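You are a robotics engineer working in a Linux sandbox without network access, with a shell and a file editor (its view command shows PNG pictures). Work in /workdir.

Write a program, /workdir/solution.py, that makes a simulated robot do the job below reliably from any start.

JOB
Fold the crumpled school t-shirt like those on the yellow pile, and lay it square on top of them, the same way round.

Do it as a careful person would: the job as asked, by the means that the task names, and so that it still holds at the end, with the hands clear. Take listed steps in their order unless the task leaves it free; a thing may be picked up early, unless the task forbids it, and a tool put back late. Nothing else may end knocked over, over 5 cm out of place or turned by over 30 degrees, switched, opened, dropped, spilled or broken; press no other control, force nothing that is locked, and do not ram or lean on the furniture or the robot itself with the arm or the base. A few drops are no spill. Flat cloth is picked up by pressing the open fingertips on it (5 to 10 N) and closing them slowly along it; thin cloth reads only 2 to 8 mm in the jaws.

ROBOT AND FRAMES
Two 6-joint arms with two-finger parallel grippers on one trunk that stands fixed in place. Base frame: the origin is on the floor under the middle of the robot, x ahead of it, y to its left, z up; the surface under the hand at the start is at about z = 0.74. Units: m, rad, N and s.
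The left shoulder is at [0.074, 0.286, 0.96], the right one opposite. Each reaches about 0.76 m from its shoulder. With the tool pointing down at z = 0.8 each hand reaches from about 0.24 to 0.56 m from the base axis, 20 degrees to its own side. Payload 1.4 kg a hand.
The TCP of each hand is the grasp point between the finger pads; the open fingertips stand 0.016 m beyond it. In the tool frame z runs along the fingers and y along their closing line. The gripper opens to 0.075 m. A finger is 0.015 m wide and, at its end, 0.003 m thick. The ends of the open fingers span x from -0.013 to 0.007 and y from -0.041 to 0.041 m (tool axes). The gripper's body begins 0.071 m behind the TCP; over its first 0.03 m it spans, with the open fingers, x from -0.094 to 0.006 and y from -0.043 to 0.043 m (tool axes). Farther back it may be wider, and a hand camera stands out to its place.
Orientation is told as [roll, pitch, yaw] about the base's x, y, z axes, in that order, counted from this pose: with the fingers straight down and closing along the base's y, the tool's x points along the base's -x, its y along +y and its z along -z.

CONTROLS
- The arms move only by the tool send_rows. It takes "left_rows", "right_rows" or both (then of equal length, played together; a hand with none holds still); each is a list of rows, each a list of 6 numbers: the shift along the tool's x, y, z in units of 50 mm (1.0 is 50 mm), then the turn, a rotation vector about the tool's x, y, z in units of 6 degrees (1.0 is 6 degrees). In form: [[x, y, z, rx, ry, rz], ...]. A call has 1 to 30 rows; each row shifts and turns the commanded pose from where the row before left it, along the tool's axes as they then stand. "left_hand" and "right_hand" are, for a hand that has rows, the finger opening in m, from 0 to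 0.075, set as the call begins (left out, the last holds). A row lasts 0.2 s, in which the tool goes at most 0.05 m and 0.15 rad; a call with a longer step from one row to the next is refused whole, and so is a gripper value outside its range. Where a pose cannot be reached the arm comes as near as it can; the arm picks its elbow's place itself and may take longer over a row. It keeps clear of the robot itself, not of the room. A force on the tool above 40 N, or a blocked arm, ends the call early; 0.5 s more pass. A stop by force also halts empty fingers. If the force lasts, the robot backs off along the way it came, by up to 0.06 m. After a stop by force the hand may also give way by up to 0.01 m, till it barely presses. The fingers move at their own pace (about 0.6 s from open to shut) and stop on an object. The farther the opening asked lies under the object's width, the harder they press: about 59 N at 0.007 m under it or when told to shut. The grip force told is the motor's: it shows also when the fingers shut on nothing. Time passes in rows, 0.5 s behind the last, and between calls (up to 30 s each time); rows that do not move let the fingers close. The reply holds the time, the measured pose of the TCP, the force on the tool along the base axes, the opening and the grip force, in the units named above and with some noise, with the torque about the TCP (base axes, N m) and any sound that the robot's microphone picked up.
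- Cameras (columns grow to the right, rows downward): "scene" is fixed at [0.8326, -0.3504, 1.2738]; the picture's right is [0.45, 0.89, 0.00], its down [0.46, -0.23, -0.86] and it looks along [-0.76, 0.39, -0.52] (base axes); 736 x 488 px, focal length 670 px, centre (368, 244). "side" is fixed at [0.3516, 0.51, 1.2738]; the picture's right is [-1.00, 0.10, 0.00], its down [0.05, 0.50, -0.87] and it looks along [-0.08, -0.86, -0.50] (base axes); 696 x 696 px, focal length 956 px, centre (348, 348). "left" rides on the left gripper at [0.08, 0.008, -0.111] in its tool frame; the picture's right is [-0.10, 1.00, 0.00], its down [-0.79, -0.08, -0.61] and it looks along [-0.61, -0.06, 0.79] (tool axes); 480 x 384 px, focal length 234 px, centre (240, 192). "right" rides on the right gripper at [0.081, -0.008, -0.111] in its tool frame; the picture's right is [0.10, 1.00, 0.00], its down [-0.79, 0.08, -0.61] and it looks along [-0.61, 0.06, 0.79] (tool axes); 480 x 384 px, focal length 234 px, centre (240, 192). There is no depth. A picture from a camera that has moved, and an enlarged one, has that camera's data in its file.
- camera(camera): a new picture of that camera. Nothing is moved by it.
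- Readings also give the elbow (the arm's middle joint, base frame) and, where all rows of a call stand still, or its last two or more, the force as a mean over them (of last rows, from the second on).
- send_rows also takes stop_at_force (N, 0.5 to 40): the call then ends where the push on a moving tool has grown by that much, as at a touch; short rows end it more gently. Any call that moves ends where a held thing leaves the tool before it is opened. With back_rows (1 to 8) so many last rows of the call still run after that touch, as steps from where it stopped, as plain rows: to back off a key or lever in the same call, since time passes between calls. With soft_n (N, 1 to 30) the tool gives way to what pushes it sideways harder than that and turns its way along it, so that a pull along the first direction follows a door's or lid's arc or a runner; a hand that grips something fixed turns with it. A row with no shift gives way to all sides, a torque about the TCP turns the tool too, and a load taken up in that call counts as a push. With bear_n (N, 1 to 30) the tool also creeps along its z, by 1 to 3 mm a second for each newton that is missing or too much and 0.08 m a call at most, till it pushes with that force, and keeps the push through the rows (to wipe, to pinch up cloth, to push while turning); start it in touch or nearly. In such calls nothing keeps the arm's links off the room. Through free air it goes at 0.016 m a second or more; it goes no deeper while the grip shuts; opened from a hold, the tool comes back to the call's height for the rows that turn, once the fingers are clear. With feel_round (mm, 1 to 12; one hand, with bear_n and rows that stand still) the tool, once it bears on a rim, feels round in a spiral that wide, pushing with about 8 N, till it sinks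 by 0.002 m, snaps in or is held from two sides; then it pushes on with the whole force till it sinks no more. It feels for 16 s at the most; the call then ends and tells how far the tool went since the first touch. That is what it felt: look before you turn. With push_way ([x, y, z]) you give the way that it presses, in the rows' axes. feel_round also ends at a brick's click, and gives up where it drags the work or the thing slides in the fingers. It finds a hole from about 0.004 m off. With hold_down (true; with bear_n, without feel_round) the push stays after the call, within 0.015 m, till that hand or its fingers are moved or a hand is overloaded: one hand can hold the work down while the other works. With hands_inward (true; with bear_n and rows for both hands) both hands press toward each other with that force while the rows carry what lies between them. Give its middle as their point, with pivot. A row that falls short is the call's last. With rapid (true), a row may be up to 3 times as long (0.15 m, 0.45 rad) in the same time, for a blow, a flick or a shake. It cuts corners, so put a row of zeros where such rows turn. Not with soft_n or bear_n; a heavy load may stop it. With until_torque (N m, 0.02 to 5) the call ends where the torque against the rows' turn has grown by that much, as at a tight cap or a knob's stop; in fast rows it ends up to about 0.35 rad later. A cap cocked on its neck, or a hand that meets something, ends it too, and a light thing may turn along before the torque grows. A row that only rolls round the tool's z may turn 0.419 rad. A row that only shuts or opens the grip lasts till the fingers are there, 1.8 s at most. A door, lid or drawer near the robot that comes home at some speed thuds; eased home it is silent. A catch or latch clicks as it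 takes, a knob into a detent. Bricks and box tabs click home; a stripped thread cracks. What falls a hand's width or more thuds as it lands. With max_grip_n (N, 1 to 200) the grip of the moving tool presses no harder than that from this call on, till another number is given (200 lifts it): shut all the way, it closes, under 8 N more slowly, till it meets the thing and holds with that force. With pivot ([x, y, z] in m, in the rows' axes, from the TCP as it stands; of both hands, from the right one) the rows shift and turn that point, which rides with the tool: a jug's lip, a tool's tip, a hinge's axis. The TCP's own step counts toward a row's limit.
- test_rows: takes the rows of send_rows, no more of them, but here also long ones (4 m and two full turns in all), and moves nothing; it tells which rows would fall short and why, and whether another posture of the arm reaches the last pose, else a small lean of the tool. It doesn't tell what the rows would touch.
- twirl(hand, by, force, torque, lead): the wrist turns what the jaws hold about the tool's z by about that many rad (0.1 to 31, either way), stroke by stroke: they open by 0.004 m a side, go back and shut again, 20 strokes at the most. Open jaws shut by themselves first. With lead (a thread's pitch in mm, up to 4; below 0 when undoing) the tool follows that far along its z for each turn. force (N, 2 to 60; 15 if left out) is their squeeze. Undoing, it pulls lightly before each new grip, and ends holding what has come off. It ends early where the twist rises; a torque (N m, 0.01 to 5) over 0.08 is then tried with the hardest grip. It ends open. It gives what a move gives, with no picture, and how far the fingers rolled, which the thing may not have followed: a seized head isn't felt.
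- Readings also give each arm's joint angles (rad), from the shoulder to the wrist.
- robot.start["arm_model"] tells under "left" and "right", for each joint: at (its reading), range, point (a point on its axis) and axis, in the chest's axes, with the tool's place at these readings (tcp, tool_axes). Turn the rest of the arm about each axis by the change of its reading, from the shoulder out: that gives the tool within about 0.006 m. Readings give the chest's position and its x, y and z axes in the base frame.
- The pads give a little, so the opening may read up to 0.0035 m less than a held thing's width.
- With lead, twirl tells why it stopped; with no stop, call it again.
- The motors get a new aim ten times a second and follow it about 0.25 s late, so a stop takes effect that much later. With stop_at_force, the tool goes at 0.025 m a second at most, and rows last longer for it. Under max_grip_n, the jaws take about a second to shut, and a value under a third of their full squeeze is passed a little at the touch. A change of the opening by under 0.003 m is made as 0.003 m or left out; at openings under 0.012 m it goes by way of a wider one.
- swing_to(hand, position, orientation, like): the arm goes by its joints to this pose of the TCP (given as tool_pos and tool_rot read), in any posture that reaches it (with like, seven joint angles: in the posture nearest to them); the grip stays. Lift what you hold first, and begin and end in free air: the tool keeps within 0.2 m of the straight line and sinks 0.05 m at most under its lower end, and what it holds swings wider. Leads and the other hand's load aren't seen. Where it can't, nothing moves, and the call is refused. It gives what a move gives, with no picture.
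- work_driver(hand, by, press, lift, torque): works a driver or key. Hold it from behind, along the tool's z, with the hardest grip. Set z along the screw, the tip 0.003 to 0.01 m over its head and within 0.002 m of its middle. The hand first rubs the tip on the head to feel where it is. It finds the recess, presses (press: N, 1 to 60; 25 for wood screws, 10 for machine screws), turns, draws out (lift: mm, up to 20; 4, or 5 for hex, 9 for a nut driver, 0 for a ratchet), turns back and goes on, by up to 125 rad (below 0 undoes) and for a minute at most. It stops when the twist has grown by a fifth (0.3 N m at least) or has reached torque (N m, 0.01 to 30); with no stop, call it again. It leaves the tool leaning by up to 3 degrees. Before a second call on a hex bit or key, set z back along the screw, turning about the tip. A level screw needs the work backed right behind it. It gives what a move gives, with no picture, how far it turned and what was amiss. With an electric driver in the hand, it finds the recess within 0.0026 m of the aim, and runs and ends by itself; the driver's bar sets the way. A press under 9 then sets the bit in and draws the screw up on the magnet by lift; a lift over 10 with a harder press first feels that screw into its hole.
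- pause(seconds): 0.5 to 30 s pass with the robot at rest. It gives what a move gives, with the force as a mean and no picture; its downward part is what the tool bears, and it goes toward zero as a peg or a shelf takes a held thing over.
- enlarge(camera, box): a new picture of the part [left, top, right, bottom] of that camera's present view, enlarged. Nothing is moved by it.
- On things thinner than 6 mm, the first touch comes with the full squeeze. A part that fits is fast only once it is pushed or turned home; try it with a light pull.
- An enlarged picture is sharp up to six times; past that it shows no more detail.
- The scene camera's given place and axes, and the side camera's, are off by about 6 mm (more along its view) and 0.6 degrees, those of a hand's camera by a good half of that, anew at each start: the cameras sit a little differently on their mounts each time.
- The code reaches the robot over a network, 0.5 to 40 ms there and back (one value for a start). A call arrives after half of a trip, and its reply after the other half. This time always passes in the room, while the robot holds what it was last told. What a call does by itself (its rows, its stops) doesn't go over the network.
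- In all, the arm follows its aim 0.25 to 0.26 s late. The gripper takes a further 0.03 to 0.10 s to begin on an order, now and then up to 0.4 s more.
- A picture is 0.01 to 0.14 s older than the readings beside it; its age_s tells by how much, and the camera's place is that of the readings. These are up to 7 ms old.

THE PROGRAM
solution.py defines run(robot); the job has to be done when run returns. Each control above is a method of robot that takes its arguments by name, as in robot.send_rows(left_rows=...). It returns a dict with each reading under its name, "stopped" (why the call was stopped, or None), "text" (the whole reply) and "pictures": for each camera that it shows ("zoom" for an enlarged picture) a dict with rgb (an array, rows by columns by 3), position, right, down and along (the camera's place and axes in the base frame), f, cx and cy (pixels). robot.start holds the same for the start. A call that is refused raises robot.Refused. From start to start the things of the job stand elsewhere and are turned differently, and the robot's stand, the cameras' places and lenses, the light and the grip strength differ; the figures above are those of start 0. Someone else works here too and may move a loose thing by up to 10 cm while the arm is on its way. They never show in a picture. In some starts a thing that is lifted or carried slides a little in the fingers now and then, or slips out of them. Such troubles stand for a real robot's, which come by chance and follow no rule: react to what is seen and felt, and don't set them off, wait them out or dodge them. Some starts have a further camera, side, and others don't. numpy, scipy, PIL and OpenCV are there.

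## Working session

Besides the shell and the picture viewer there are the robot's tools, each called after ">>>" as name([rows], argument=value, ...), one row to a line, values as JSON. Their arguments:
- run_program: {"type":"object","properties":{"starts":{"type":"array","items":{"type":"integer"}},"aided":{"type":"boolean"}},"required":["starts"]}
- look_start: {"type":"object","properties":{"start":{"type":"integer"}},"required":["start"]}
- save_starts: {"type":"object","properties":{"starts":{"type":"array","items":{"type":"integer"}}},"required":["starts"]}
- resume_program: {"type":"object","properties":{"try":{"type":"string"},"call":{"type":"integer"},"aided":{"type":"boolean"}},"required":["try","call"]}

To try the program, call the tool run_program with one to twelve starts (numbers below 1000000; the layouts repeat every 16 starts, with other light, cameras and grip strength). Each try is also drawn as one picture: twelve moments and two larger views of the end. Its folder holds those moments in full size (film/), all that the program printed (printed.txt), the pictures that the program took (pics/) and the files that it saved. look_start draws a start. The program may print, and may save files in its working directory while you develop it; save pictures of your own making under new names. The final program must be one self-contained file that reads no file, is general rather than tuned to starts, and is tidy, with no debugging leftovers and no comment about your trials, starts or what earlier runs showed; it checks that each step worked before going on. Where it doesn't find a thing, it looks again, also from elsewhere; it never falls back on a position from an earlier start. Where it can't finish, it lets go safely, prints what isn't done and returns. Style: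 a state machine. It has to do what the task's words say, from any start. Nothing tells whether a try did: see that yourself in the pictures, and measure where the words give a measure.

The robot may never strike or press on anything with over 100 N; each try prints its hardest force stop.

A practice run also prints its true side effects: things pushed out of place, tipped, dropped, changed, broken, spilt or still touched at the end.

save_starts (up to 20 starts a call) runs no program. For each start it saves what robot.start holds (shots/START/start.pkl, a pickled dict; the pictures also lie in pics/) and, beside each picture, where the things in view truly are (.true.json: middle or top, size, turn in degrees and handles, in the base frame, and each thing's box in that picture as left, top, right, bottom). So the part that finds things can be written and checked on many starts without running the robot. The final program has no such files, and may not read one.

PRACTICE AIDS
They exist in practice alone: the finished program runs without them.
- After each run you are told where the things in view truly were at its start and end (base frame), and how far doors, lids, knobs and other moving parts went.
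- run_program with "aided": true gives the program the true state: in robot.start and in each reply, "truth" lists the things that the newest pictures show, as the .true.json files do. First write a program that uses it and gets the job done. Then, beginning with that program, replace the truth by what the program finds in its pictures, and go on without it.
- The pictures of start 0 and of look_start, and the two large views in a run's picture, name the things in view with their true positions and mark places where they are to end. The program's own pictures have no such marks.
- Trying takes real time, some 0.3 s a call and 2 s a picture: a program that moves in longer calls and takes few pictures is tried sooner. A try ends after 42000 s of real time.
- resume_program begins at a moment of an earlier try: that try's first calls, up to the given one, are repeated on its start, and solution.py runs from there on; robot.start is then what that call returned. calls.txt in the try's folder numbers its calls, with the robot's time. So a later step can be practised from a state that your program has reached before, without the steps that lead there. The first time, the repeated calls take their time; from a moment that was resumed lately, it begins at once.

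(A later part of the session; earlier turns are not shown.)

```bash
cd /workdir; ls; ls dev dev/src; wc -l dev/src/*; cat dev/exp2.py; cat dev/dryall.sh
```

```text
dev
pics
runs
shots
solution.py
start0
dev:
__pycache__
big.py
bot.py
build.py
cal.py
cal_fit.pkl
cal_sets.pkl
calfit.py
devhooks.py
dry.py
dry2.py
dry3.py
dryall.sh
ed.py
exp1.py
exp2.py
exp3.py
exp4.py
exp_cal.py
fake.py
kin.py
last.py
lays.py
layshow.py
lg.sh
maps.py
off.py
replay.py
rollmap.py
rows.py
seq.py
show.py
spreads.py
src
src_v1
src_v2
src_v3
src_v4
src_v5
src_v6
src_v7
src_v7b
stockfeat.py
tex.py
util.py

dev/src:
00_head.py
10_arm.py
20_sight.py
25_scene.py
30_move.py
40_shirt.py
50_job.py
    7 dev/src/00_head.py
  293 dev/src/10_arm.py
  253 dev/src/20_sight.py
  221 dev/src/25_scene.py
  403 dev/src/30_move.py
  125 dev/src/40_shirt.py
  539 dev/src/50_job.py
 1841 total
def run(robot): devhooks.drive(globals(),robot,setbacks=3,minutes=135)
#!/bin/bash
export OMP_NUM_THREADS=1 OPENBLAS_NUM_THREADS=1
echo $@ | tr ' ' '\n' | xargs -P2 -I{} sh -c 'python /workdir/dev/fake.py {} > /tmp/fake_{}.out 2>&1'
for s in $@; do echo "== $s: $(grep -c BAD /tmp/fake_$s.out) bad, $(grep -c ARMS /tmp/fake_$s.out) arms; $(tail -2 /tmp/fake_$s.out | tr '\n' ' ')"; grep -E 'SETBACK|PATH|Error' /tmp/fake_start$s/log.txt | grep -v "'scene'" | sed 's/survey take_tip start_afresh trail trail spread take_corners spread//' | cut -c1-250; done
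```

```bash
cd /workdir; cat dev/src/50_job.py
```

```text
# ---------------------------------------------------------------- the job

# Postures for the first look round: radius, outward swing, height, lean and spin of the tool.
SURVEY = [(0.20, -35, 1.02, 0, 0), (0.30, -35, 0.98, 0, 60), (0.25, -25, 1.08, 20, 0), (0.42, -10, 0.95, 0, -80),
          (0.42, 20, 0.90, 25, 0), (0.33, 40, 0.98, 0, 0), (0.22, 35, 1.02, 0, 0)]
# How far from the hem the hands hold the crease of a side.
CREASE = np.array([0.025, 0.375])
# Ways of the fingertips as (distance, height). Any two corners: from the middle of the place where the shirt is to lie.
CORNER_LAY = np.array([(-0.2, 0.48), (-0.2, 0.39), (-0.14, 0.31), (0.16, 0.08), (0.2, 0.04), (0.2, 0.03)])
# The hem: towards the collar, from where the hem is to lie.
HEM_LAY = np.array([(0.41, 0.49), (0.40, 0.42), (0.37, 0.36), (0.07, 0.08), (0.01, 0.04)])
# The creases of the sides: outwards, from where the first is to lie and from where the second is pinched.
FIRST_TUCK = np.array([(-0.37, 0.38), (-0.345, 0.32), (-0.14, 0.13), (-0.075, 0.05), (-0.035, 0.027), (0.0, 0.018)])
SECOND_TUCK = np.array([(-0.02, 0.03), (-0.075, 0.11), (-0.15, 0.168), (-0.118, 0.155), (-0.09, 0.095), (-0.075, 0.045),
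                        (-0.045, 0.026), (-0.015, 0.018)])
# The middle crease: towards the collar, from where it is pinched.
ROLL = np.array([(0.015, 0.035), (0.07, 0.1), (0.13, 0.124), (0.05, 0.124), (-0.05, 0.115), (-0.125, 0.09), (-0.165, 0.05),
                 (-0.19, 0.022)])
ROLL_TILT, DRAG_HEIGHT = 0.4, 0.065
TIME_LIMIT, STEP_LIMIT = 1100, 90


def crease_routes(profile, side, offset, upper):
    """Routes for both ends of a side's crease in the shirt's frame, with the upper hand at the shoulder."""
    profile = (np.array(profile, float) + (offset, 0)) * (side, 1)
    return {hand: np.insert(profile, 0, along, 1) for hand, along in zip((OTHER[upper], upper), CREASE)}


def part(routes, first, last=None):
    return {hand: route[first:last] for hand, route in routes.items()}


def nearer_hand(xy):
    return min(SIDE, key=lambda hand: np.linalg.norm(xy[:2] - shoulder_axis(hand)[:2]))


class Job:
    """The state machine: each state is a method that returns the next one, or None at the end."""

    def __init__(self, robot):
        self.hands = Hands(robot)
        self.table = self.free = self.things = self.room = self.pile = None
        self.views = self.cloth = self.frame = self.packet = self.ends = self.corners = None
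        self.lead, self.side, self.lay_sign, self.span, self.by_hem = 'left', 1, 1, 0.0, False
        self.folds, self.tries, self.stacking = 0, collections.Counter(), False
        self.undone = 'the shirt is not folded'

    def attempt(self, name, most):
        """Count a try of a step; whether it may still be made before the shirt is shaken out anew."""
        self.tries[name] += 1
        return self.tries[name] <= most

    def pinch(self, grasps, **options):
        self.hands.pinch(grasps, self.cloth.centre, **options)

    # ---- looking

    def survey(self):
        """Look all round, fit the arms' errors, and find the table, the pile and the shirt."""
        hands, views = self.hands, []
        for radius, swing, height, lean, spin in SURVEY:
            goals = {}
            for hand, side in SIDE.items():
                out = heading(np.radians(swing * side))
                R = posed(np.radians((swing + spin) * side), out * np.radians(lean))
                goals[hand] = inverse(hand, at(shoulder_axis(hand)[:2] + radius * out, height), R)[0]
            hands.travel(goals, hold=2)
            views += map(hands.view, SIDE)
        for hand, arm in hands.arms.items():
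            own = [view for view in views if view.lens.hand == hand]
            arm.white = table_white(own)
            for view in own:
                view.classify(arm.white)
        hands.bundle = Bundle(hands.arms, views)
        self.table, bare = find_table(views, hands.bundle.agreed)
        self.free, self.things = find_room(self.table, bare, Map(views, ROOM).cloth)
        self.pile = find_pile(views, self.table)
        for blob in cloth_patches(views, self.table):
            if self.pile is None:
                points = spread_over(ROOM, grown(blob, 15))
                self.pile = find_pile(views + hands.look(points, [nearer_hand(points.mean(0))], least=3), self.table)
        if self.pile is None:
            raise Setback('no pile is in sight')
        self.see_pile()
        self.cloth = self.shirt_in(views, ROOM)
        self.keep('survey', self.cloth.chart, lines=[(self.pile.corners(), (255, 0, 0)), (ROOM.outline(self.room > 0), (0, 0, 255))])  # DEV
        self.see_shirt(points_in(self.cloth.outline))
        return self.take_stock

    def view_pile(self):
        points = at(points_in(self.pile.corners(), 0.06), self.pile.top)
        return self.hands.look(points, [nearer_hand(self.pile.origin)], least=3)

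    def note_pile(self, views):
        """Take over the pile's place from these views; whether they show it well, and about where it was."""
        old = self.pile
        new = find_stack(views, at(old.place(old.badge), old.top))
        self.trace('pile', *((new.origin, new.way, new.top, new.length, new.width, new.badge, new.fullness) if new else ()))  # DEV
        whole = new is not None and new.fullness > 0.93 and old.width - 0.02 < new.width < new.length < COLLAR[0] / 1.6
        if whole:
            self.pile = new
        self.room = depth_in(self.free & ~ROOM.fill(self.pile.corners(0.035)), ROOM)
        relief = np.where(ROOM.fill(self.pile.corners(0.02)), self.pile.top, TABLE)
        relief[grown(self.things, 10) & ~ROOM.fill(self.pile.corners(0.2))] = TABLE + 0.11
        for arm in self.hands.arms.values():
            arm.relief = relief
        return whole and np.abs(new.corners() - old.corners()).max() < 0.04

    def see_pile(self):
        """Measure the pile from near by, and once more if it is not where it was."""
        if not self.note_pile(self.view_pile()):
            self.note_pile(self.view_pile())

    def shirt_in(self, views, grid):
        """The largest patch of cloth on the table beside the pile."""
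        self.views, views = views, list(map(copy.copy, views))
        for view in views:
            view.clear = view.clear & ~view.cover([self.pile.block(TABLE, 0.008)])
        chart = Map(views, grid)
        chart.cloth &= ROOM.sample(self.table, grid.xy) > 0.5
        blobs = chart.blobs()
        if not blobs:
            raise Setback('the shirt is not where it was')
        return Cloth(chart, blobs[0])

    def see_shirt(self, expected, hands=tuple(SIDE), least=1):
        """Look at the points where the shirt should be, and then at whatever of its outline is still unseen."""
        grid = around(expected.mean(0), max(0.42, np.ptp(expected, axis=0).max() / 2 + 0.1))
        views = self.hands.look(expected, hands, least=least)
        self.cloth = self.shirt_in(views, grid)
        for _ in range(2):
            unseen = grown(self.cloth.mask, 4) & ~self.cloth.chart.seen & ~grid.fill(self.pile.corners(0.04))
            if unseen.sum() < 30 or any(arm.holding for arm in self.hands.arms.values()):
                break
            views += self.hands.look(spread_over(grid, grown(unseen, 12), 40), hands, rounds=1)
            self.cloth = self.shirt_in(views, grid)

    def see_packet(self, frame):
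        """Look at the packet from at least two sides, with the hands that are near it."""
        hands = [hand for hand in SIDE if np.linalg.norm(frame.origin - shoulder_axis(hand)[:2]) < 0.75] or list(SIDE)
        self.see_shirt(points_in(frame.place(box((-0.12, 0.12), (-0.1, 0.1)))), hands, 2)

    def take_stock(self):
        """Tell from the shirt's shape how far the work has got, and choose the next step."""
        cloth, pile = self.cloth, self.pile
        badge = cloth.badge(0.012 if self.folds > 1 else 0.004)
        if self.folds > 1 and badge is not None:
            self.packet = packet = Packet(cloth.grid, cloth.mask, badge, TABLE + 0.02)
            self.trace('packet', packet.origin, packet.way, np.array([packet.length, packet.width, packet.fullness, packet.overhang]), packet.badge, badge[2])  # DEV
            self.keep('packet', cloth.chart, [badge], cloth.mask, [(packet.corners(), (255, 0, 0))])  # DEV
            neat = packet.fullness > 0.94 and packet.overhang < 0.022 and abs(packet.badge[1]) < 0.017
            if neat and abs(packet.width - pile.width - 0.005) < 0.027:
                if self.folds > 2 and abs(packet.length - pile.length - 0.008) < 0.027:
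                    return self.stage
                if abs(packet.length - COLLAR[0]) < 0.035 and self.attempt('roll', 3):
                    return self.roll
        if self.folds and badge is not None:
            fit, self.frame, self.side = max((match(cloth, HALF_FOLDED * (1, side)) + (side,) for side in (1, -1)), key=cheapest)
            self.trace('half', round(fit, 3), self.side, self.frame.origin, self.frame.way, self.frame.local(badge))  # DEV
            if fit > 0.91 and self.attempt('second side', 3):
                return self.second_side
        fit, self.frame = match(cloth, FLAT)
        body_fit, body = match(cloth, BODY)
        self.trace('stock', round(fit, 3), round(body_fit, 3), self.frame.origin, self.frame.way, badge is not None and self.frame.local(badge))  # DEV
        self.keep('stock', cloth.chart, [], cloth.mask, [(self.frame.place(FLAT), (0, 255, 0)), (body.place(BODY), (255, 0, 0))])  # DEV
        if fit > max(body_fit, 0.8):
            return self.judge_lay(fit, badge is not None)
        if self.folds:
            return self.take_tip
        held = [] if self.ends is None else cloth.held_corners(self.ends)
        body, misses = settle(body, cloth, RIM[LOWER])
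        self.frame = body if body_fit > 0.7 and np.percentile(np.abs(misses), 80) < 0.011 else cloth.find_hem(held)
        if self.frame is not None and self.attempt('hem', 5):
            return self.take_hem
        self.corners = held and cloth.likely_sleeves(held)
        return self.take_corners if self.corners and self.attempt('corners', 4) else self.take_tip

    def judge_lay(self, fit, face_up):
        """The next step for a shirt that lies about flat: to fold it, to turn it over, or to lay one of its ends anew."""
        self.frame, misses = settle(self.frame, self.cloth, RIM)
        top, hem = (np.percentile(np.abs(misses[end]), 80) for end in (~LOWER, LOWER))
        self.trace('lay', self.frame.origin, self.frame.way, np.array([top, hem]), (misses[::3] * 1000).round())  # DEV
        allowed = 0.014 + 0.003 * self.tries['hem']
        if face_up and max(top, hem) < allowed and fit > 0.85 and self.attempt('first side', 3):
            return self.first_side
        if not self.attempt('hem', 5):
            return self.take_tip
        if top < 0.03 and not face_up:
            return self.turn_over
        return self.take_sleeves if hem > top and self.by_hem else self.take_hem

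    # ---- opening the shirt out

    def trail_site(self, lead):
        """The effort, frame and route for drawing the shirt out behind one hand."""
        route, ends = [(-0.22, 0, 0.56), (-0.1, 0, 0.47), (0.27, 0, 0.2)], [(-0.2, 0, 0), (-0.05, 0, 0)]
        plan = {lead: route + ends, OTHER[lead]: ends}
        sites = find_sites(self.room, box((-0.2, 0.3), (-0.08, 0.08)),
                           lambda place: sum(strain(*item).sum(1) for item in place(plan).items()),
                           SIDE[lead] * np.radians(np.arange(-30, 151, 15)))
        effort, site = min(((cost + 0.03 * (bearing(site.way) - SIDE[lead]) ** 2, site) for cost, site in sites), key=cheapest)
        return effort, site, site.above(route)

    def take_tip(self):
        """Pinch up the most pointed place of the outline."""
        cloth, options = self.cloth, []
        for hand in SIDE:
            effort = self.trail_site(hand)[0]
            for index in np.argsort(cloth.bluntness)[:150:6]:
                grasps, cost = self.hands.choose({hand: cloth.grip_at(index, 0.025)})
                options.append((effort + cloth.bluntness[index] + 0.05 * cost, hand, grasps))
        _, self.lead, grasps = min(options, key=cheapest)
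        self.pinch(grasps)
        return self.start_afresh

    def start_afresh(self):
        """Forget all progress: the shirt is in one hand, by any place."""
        self.folds, self.lay_sign, self.ends, self.stacking = 0, 1, None, False
        self.undone = 'the shirt is not folded'
        self.tries.clear()
        return self.trail

    def trail(self):
        """Let the shirt hang from one hand and draw it out on the table, so that its lowest corner lies free."""
        hands, lead = self.hands, self.lead
        site, route = self.trail_site(lead)[1:]
        here = hands[lead].tip
        hands.carry({lead: [at(here, max(here[2], TABLE + 0.25)), at((here + route[0]) / 2, TABLE + 0.5), *route]}, firm=0)
        self.see_shirt(points_in(site.place(box((-0.24, 0.08), (-0.08, 0.08)))), [OTHER[lead]])
        corner = self.cloth.grip_at(self.cloth.tip_towards(-site.way))
        self.trace('trail', lead, site.origin, site.way, 'tip', site.local(corner[0]))  # DEV
        self.keep('trail', self.cloth.chart, [corner[0]], self.cloth.mask)  # DEV
        self.tries['trail'] += 1
        if self.tries['trail'] == 1:
            hands.let_go([lead])
            self.pinch(hands.choose({lead: corner})[0])
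            return self.trail
        self.pinch(hands.choose({OTHER[lead]: corner})[0])
        return self.try_span

    def try_span(self):
        """Hold the shirt up taut: if the hands are not far apart they have no opposite corners, and one lets go."""
        if self.hold_taut() > 0.405 or self.tries['trail'] > 2:
            return self.lay_down
        self.hands.let_go([OTHER[self.lead]], OPEN)
        self.hands.stand_aside([OTHER[self.lead]])
        return self.trail

    def spread_site(self, span):
        """The frame and routes for laying the shirt down from two corners so far apart."""
        plan, hem = abreast(CORNER_LAY, self.lay_sign * span), abreast([(-0.14, 0)], self.lay_sign * 0.3)
        footprint = np.array([(0.21, span / 2), (0.24, 0), (0.21, -span / 2), (0, -0.19), (-0.17, -0.16), (-0.17, 0.16), (0, 0.19)])
        site = find_sites(self.room, footprint, lambda place: route_strain(place(plan)) + route_strain(place(hem)),
                          uncrossed(plan))[0][1]
        return site, site.routes(plan)

    def hold_taut(self):
        """Lift the shirt with both hands and draw them apart; returns the length of cloth between them."""
        hands = self.hands
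        apart = np.clip(np.linalg.norm(hands['left'].tip - hands['right'].tip), 0.25, 0.43)
        hands.hang({hand: route[0] for hand, route in
                    self.spread_site(0.48)[0].routes(abreast([(-0.17, 0.48)], self.lay_sign * apart)).items()})
        self.span = hands.stretch(0.52) - 0.012
< truncated lines 265-281 >
...es, and look at the shirt where it should lie."""
        self.ends, self.lay_sign, self.by_hem = np.array([route[-1, :2] for route in routes.values()]), 1, by_hem
        self.hands.let_go(list(SIDE))
        self.see_shirt(points_in(outline))
        return self.take_stock

    def take_corners(self):
        """Pinch the two corners that are most likely the sleeves."""
        grips = [self.cloth.grip_at(corner) for corner in self.corners]
        self.pinch(min((self.hands.choose(dict(zip(SIDE, grips[::order]))) for order in (1, -1)), key=lambda option: option[1])[0])
        self.ends = None
        return self.spread

    def take_pair(self, corner, outwards):
        """Pinch a corner of the pattern and its mirror image; returns the side of the shirt that the left hand has."""
        cloth, frame = self.cloth, self.frame
        corners = [cloth.grip_at(cloth.tip_towards(np.multiply(outwards, (1, side)) @ frame.axes, frame.place(corner * (1, side)), 0.06))
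                   for side in (1, -1)]
        options = []
        for side in (1, -1):
            grasps, cost = self.hands.choose(dict(zip(SIDE, corners[::side])))
            options.append((cost - 3 * side * frame.way[0], side, grasps))
        cost, side, grasps = min(options, key=cheapest)
        self.span, self.ends, self.folds = np.linalg.norm(corners[0][0] - corners[1][0]), None, 0
        self.trace('pair', round(cost, 2), side, 'span', self.span)  # DEV
        self.pinch(grasps)
        return side

    def take_sleeves(self):
        """Pinch both sleeves, to lay the shirt down with the same face up."""
        self.lay_sign = self.take_pair(SLEEVE, (0.3, 1))
        return self.spread

    def turn_over(self):
        """Pinch both sleeves, to lay the shirt down the other way, with the other face up."""
        self.lay_sign = -self.take_pair(SLEEVE, (0.3, 1))
        return self.spread

    def take_hem(self):
        """Pinch both corners of the hem."""
        self.side = self.take_pair(HEM, (-1, 1))
        return self.lay_flat

    def lay_flat(self):
        """Hold the shirt up by its hem, and draw it down with the collar trailing, where a crease will be in reach."""
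        hands, plan = self.hands, abreast(HEM_LAY, self.side * min(self.span, 0.3))
        creases = [crease_routes([(0, 0)], side, 0.09, upper) for side in (1, -1) for upper in SIDE]

        def effort(place):
            return route_strain(place(plan)) + np.min([crease_strain(place(ends)) for ends in creases], 0)

        cost, self.frame = find_sites(self.room, SHIRT, effort, uncrossed(plan))[0]
        self.trace('lay site', self.frame.origin, self.frame.way, round(cost, 2))  # DEV
        routes = self.frame.routes(plan)
        hands.hang({hand: route[0] for hand, route in routes.items()})
        hands.carry(part(routes, 1), firm=0.5, step=0.04, tilts=np.outer([0, 0, 0.3, 0.5], self.frame.way))
        return self.leave(routes, self.frame.place(SHIRT), True)

    # ---- folding

    def crease_grasps(self, frame, ends, along, **plans):
        """Grasps and their cost for both ends of a crease that runs along a way, with the fingers closing across it."""
        return self.hands.choose({hand: (frame.place(end[0, :2]), along) for hand, end in ends.items()}, 0.25, **plans)

    def middle_crease(self, frame, along, half):
        """The better grasps for rolling the crease across a strip, their cost, and the side that the left hand has."""
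        onwards = [(at(ROLL[index, 0] * frame.way, ROLL[index, 1]), tilt * frame.way) for index, tilt in ((2, 0), (-1, ROLL_TILT))]
        return min((self.crease_grasps(frame, abreast([(along, 0)], 2 * half * side), across(frame.way), onwards=onwards) + (side,)
                    for side in (1, -1)), key=lambda option: option[1])

    def strip_sites(self, side, upper):
        """Costs and frames for laying the first crease, such that the other two will be in reach."""
        half, fold = self.pile.width / 2, COLLAR[0] - self.pile.length
        plan = crease_routes(np.r_[FIRST_TUCK, [(0.04, 0.08)]], side, half, upper)

        def effort(place):
            second = [crease_strain(place(crease_routes([(0, 0)], -side, half, hand))) for hand in SIDE]
            middle = [crease_strain(place(abreast([(fold, 0)], span)), [0.05])
                      + route_strain(place(abreast([(fold + ROLL[-1, 0] - 0.07, 0.1)], span))) for span in (-0.156, 0.156)]
            return route_strain(place(plan)) + np.min(second, 0) + np.min(middle, 0)

        sites = []
        for cost, site in find_sites(self.room, HALF_FOLDED[::5] * (1, -side), effort, uncrossed(plan))[:7]:
            second = min(self.crease_grasps(site, crease_routes([(0, 0)], -side, half, hand), site.way)[1] for hand in SIDE)
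            middle = self.middle_crease(site, fold, half - 0.014)[1]
            sites.append((3 * cost + min(second, 20) + min(middle, 20) + 0.3 * abs(site.angle_to(self.pile)), site))
        return sorted(sites, key=cheapest)

    def first_side(self):
        """Hang the shirt from the crease of one side, and lay it down with that side beneath."""
        hands, frame, half, options = self.hands, self.frame, self.pile.width / 2, []
        for side, upper in itertools.product((1, -1), SIDE):
            ends = crease_routes([(-0.003, 0)], side, half, upper)
            if SIDE[upper] * frame.way[1] > -0.3 and self.crease_grasps(frame, ends, frame.way)[1] < 12:
                for effort, site in self.strip_sites(side, upper)[:2]:
                    routes = site.routes(crease_routes(FIRST_TUCK, side, half, upper))
                    grasps, cost = self.crease_grasps(frame, ends, frame.way, turning=frame.angle_to(site),
                                                      goals={hand: route[-1] for hand, route in routes.items()})
                    options.append((cost + effort, side, site, routes, grasps))
        self.trace('first', [(round(o[0], 1), o[1], o[2].origin, round(np.degrees(bearing(o[2].way)))) for o in options])  # DEV
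        if not options:
            return self.take_hem
        _, side, site, routes, grasps = min(options, key=cheapest)
        self.trace('  grasps', grasps and [(h, g[0], np.r_[yaw_and_lean(g[1])]) for h, g in grasps.items()])  # DEV
        self.pinch(grasps)
        self.folds, self.ends = 1, None
        hands.hang({hand: route[0] for hand, route in routes.items()})
        hands.lay_crease(part(routes, 1), side * across(site.way))
        self.see_shirt(points_in(site.place(HALF_FOLDED * (1, -side))))
        return self.take_stock

    def second_side(self):
        """Pinch the other crease, lift it till its side hangs, and lay it back with that side beneath."""
        hands, side, wanted = self.hands, self.side, self.pile.width - 0.002
        frame, misses = settle(self.frame, self.cloth, (RIM * (1, side))[RIM[:, 1] > -0.06])
        edge = frame.local(self.cloth.outline) * (1, -side)
        edge = edge[(edge[:, 0] > 0.07) & (edge[:, 0] < 0.37) & (edge[:, 1] > 0)]
        first = np.polyval(np.polyfit(*edge.T, 1), CREASE)
        ends = np.c_[CREASE, side * (np.clip(2 * first[1], wanted, wanted + 0.012) - 0.008 - first)]
        self.trace('second', frame.origin, frame.way, first, ends[:, 1], np.abs(misses).max().round(3))  # DEV
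        self.keep('first', self.cloth.chart, frame.place(ends), self.cloth.mask, [(frame.place(SHIRT), (0, 255, 0))])  # DEV
        grasps, cost = min((self.crease_grasps(frame, dict(zip(order, ends[:, None])), frame.way)
                            for order in itertools.permutations(SIDE)), key=lambda option: option[1])
        self.trace('tuck', round(cost, 2), grasps and [(h, g[0], np.r_[yaw_and_lean(g[1])]) for h, g in grasps.items()])  # DEV
        self.pinch(grasps)
        self.folds, out = 2, side * across(frame.way)
        routes = {hand: at(spot + SECOND_TUCK[:, :1] * out, TABLE + SECOND_TUCK[:, 1]) for hand, (spot, _) in grasps.items()}
        hands.carry(part(routes, 0, 3), firm=2, step=0.045)
        hands.lay_crease(part(routes, 3), out)
        self.see_shirt(points_in(frame.place(box((0, COLLAR[0]), (-0.1, 0.1)))))
        return self.take_stock

    def roll(self):
        """Pinch the middle crease, and draw it low over the hem, so that the lower half rolls beneath the upper."""
        hands, strip = self.hands, self.packet
        length, half = self.pile.length + 0.008, strip.width / 2 - 0.014
        crease = strip.moved((strip.length / 2 - length, 0))
        grasps, cost, side = self.middle_crease(crease, 0, half)
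        self.trace('roll', round(cost, 2), grasps and [(h, g[0], np.r_[yaw_and_lean(g[1])]) for h, g in grasps.items()])  # DEV
        self.pinch(grasps, opening=0.045, top=0.04)
        self.folds, routes = 3, crease.routes(abreast(ROLL, side * (2 * half + 0.004)))
        leans = {hand: yaw_and_lean(R)[1] for hand, (_, R) in grasps.items()}
        hands.carry(part(routes, 0, 5), firm=6, leans=leans, step=0.045)
        hands.lay_crease(part(routes, 5), -strip.way, ROLL_TILT, leans)
        self.see_pile()
        self.see_packet(crease.moved((ROLL[-1, 0] + length / 2, 0)))
        return self.take_stock

    # ---- stacking

    def berth(self):
        """Where the packet is to wait, in the pile's frame: beyond its collar, or beside it if that is out of reach."""
        pile, packet = self.pile, self.packet
        base = pile.local(shoulder_axis(nearer_hand(pile.origin)))
        ahead = np.array([(pile.length + packet.length) / 2 + 0.028, 0])
        if np.linalg.norm(ahead - base) < 0.76:
            return ahead
        return np.array([0, np.sign(base[1]) * ((pile.width + packet.width) / 2 + 0.04)])

    def stage(self):
        """Slide the packet round the pile until it lies in line with it."""
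        packet, pile = self.packet, self.pile
        self.undone = 'the folded shirt is not on the pile'
        badge = at(pile.place(pile.badge), pile.top)
        seen = find_badge(self.views, badge, 0.12)
        if seen is not None and np.linalg.norm((seen - badge)[:2]) > 0.025:
            self.see_pile()
            pile = self.pile
        berth = self.berth()
        along, sideways = Frame(berth, berth).local(pile.local(packet.origin))
        allowed = 0.012 + 0.005 * self.tries['stage']
        if abs(sideways) < allowed and abs(pile.angle_to(packet)) < 6 * allowed and -0.025 < along < 0.05:
            return self.stack if self.attempt('stack', 3) else None
        if not self.attempt('stage', 7):
            return None
        self.see_packet(self.hands.shove(way_round(pile, packet, berth), TABLE, 7))
        return self.take_stock

    def stack(self):
        """Take the packet by the middle of the edge that faces the pile, and draw it up onto the pile."""
        hands, packet, pile = self.hands, self.packet, self.pile
        hand, step = nearer_hand(pile.origin), pile.top - TABLE
        back = np.sign(self.berth())
        edge = -back * (packet.length, packet.width) / 2
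        spot, goal = packet.place(edge + 0.004 * back), pile.place(edge + 0.012 * back)
        line, far = Frame(spot, goal - spot), np.linalg.norm(goal - spot)
        route = line.above([(-0.012, 0, 0.04), (-0.008, 0, step + 0.05), (0.06, 0, step + DRAG_HEIGHT),
                            (far - 0.07, 0, step + DRAG_HEIGHT), (far - 0.03, 0, step + 0.038), (far, 0, step + 0.018)])
        grasps, cost = hands.choose({hand: (spot, across(packet.origin - spot))}, 0.5, {hand: route[-1]})
        self.trace('stack', hand, round(cost, 2), grasps and np.r_[yaw_and_lean(grasps[hand][1])], spot, goal)  # DEV
        self.pinch(grasps, opening=0.06 if back[1] else 0.04, top=0.04)
        self.stacking = True
        hands.carry({hand: route[:3]}, packet.angle_to(pile), firm=4, step=0.035)
        hands.carry({hand: route[3:]}, tilts=np.outer([-0.2, -0.5, -0.6], line.way), firm=4, step=0.03)
        hands.stay([hand], grip={hand: 0.03}, touching=True)
        hands.rise([hand], pile.top + 0.11, firm=2)
        return self.square_up

    def square_up(self):
        """See how the packet lies on the pile, and slide it square if it does not."""
        views = self.view_pile()
        badge = find_badge(views, at(self.pile.place(self.packet.badge), self.pile.top + 0.015), 0.1)
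        if badge is None:
            self.stacking = False
            raise Setback('the badge does not show on the pile')
        pile, packet = locate_on_pile(views, self.pile, self.packet, badge)
        shift, askew = packet.local(pile.origin), packet.angle_to(pile)
        error = np.linalg.norm(shift) + 0.11 * abs(askew)
        self.trace('on pile', badge, 'pile', pile.origin, round(self.pile.angle_to(pile), 3), 'shift', shift, round(askew, 3), round(error, 3))  # DEV
        self.keep('stacked', Map(views, around(pile.origin, 0.24), pile.top + 0.008), lines=[(pile.corners(), (255, 0, 0)), (packet.corners(), (0, 0, 255))])  # DEV
        if error > 0.012 + 0.002 * self.tries['square'] and self.attempt('square', 4):
            shift, askew = beyond(shift, askew)
            self.hands.shove([packet.moved(share * shift, share * askew) for share in np.linspace(0, 1, 4)], pile.top + 0.006, 3.5)
            return self.square_up
        self.undone = 'the shirt does not lie square on the pile' if error > 0.025 else None
        return None

    # ---- when something goes wrong

    def recover(self):
        """After a setback: go on with the shirt as it hangs from one hand, or let it go and look for it anew."""
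        hands = self.hands
        hanging = [hand for hand, arm in hands.arms.items() if arm.holding and arm.tip[2] > TABLE + 0.22]
        if hanging:
            self.lead = hanging[0]
            hands.let_go([OTHER[self.lead]], OPEN)
            return self.start_afresh
        hands.let_go(list(SIDE), OPEN)
        if self.room is None:
            return self.survey if self.attempt('survey', 2) else None
        if self.stacking:
            return self.square_up
        self.see_pile()
        self.see_shirt(spread_over(ROOM, self.table & (np.linalg.norm(ROOM.xy, axis=-1) < 0.85)))
        self.see_shirt(points_in(self.cloth.outline))
        return self.take_stock

    def finish(self):
        """Leave the hands open and clear of everything."""
        self.hands.let_go([hand for hand, arm in self.hands.arms.items() if arm.width < 0.02], OPEN)
        self.hands.stand_aside(list(SIDE))


def run(robot):
    job = Job(robot)
    state = job.survey
    for _ in range(STEP_LIMIT):
        if state is None or job.hands.time > TIME_LIMIT:
            break
        try:
            state = state()
        except (Setback, ValueError, IndexError, TypeError) as setback:
            print('setback:', setback)
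            state = job.recover
    try:
        job.finish()
    except Setback as setback:
        print('the hands are not parked:', setback)
    print('not done: ' + job.undone if job.undone else 'the shirt lies folded on the pile')
```

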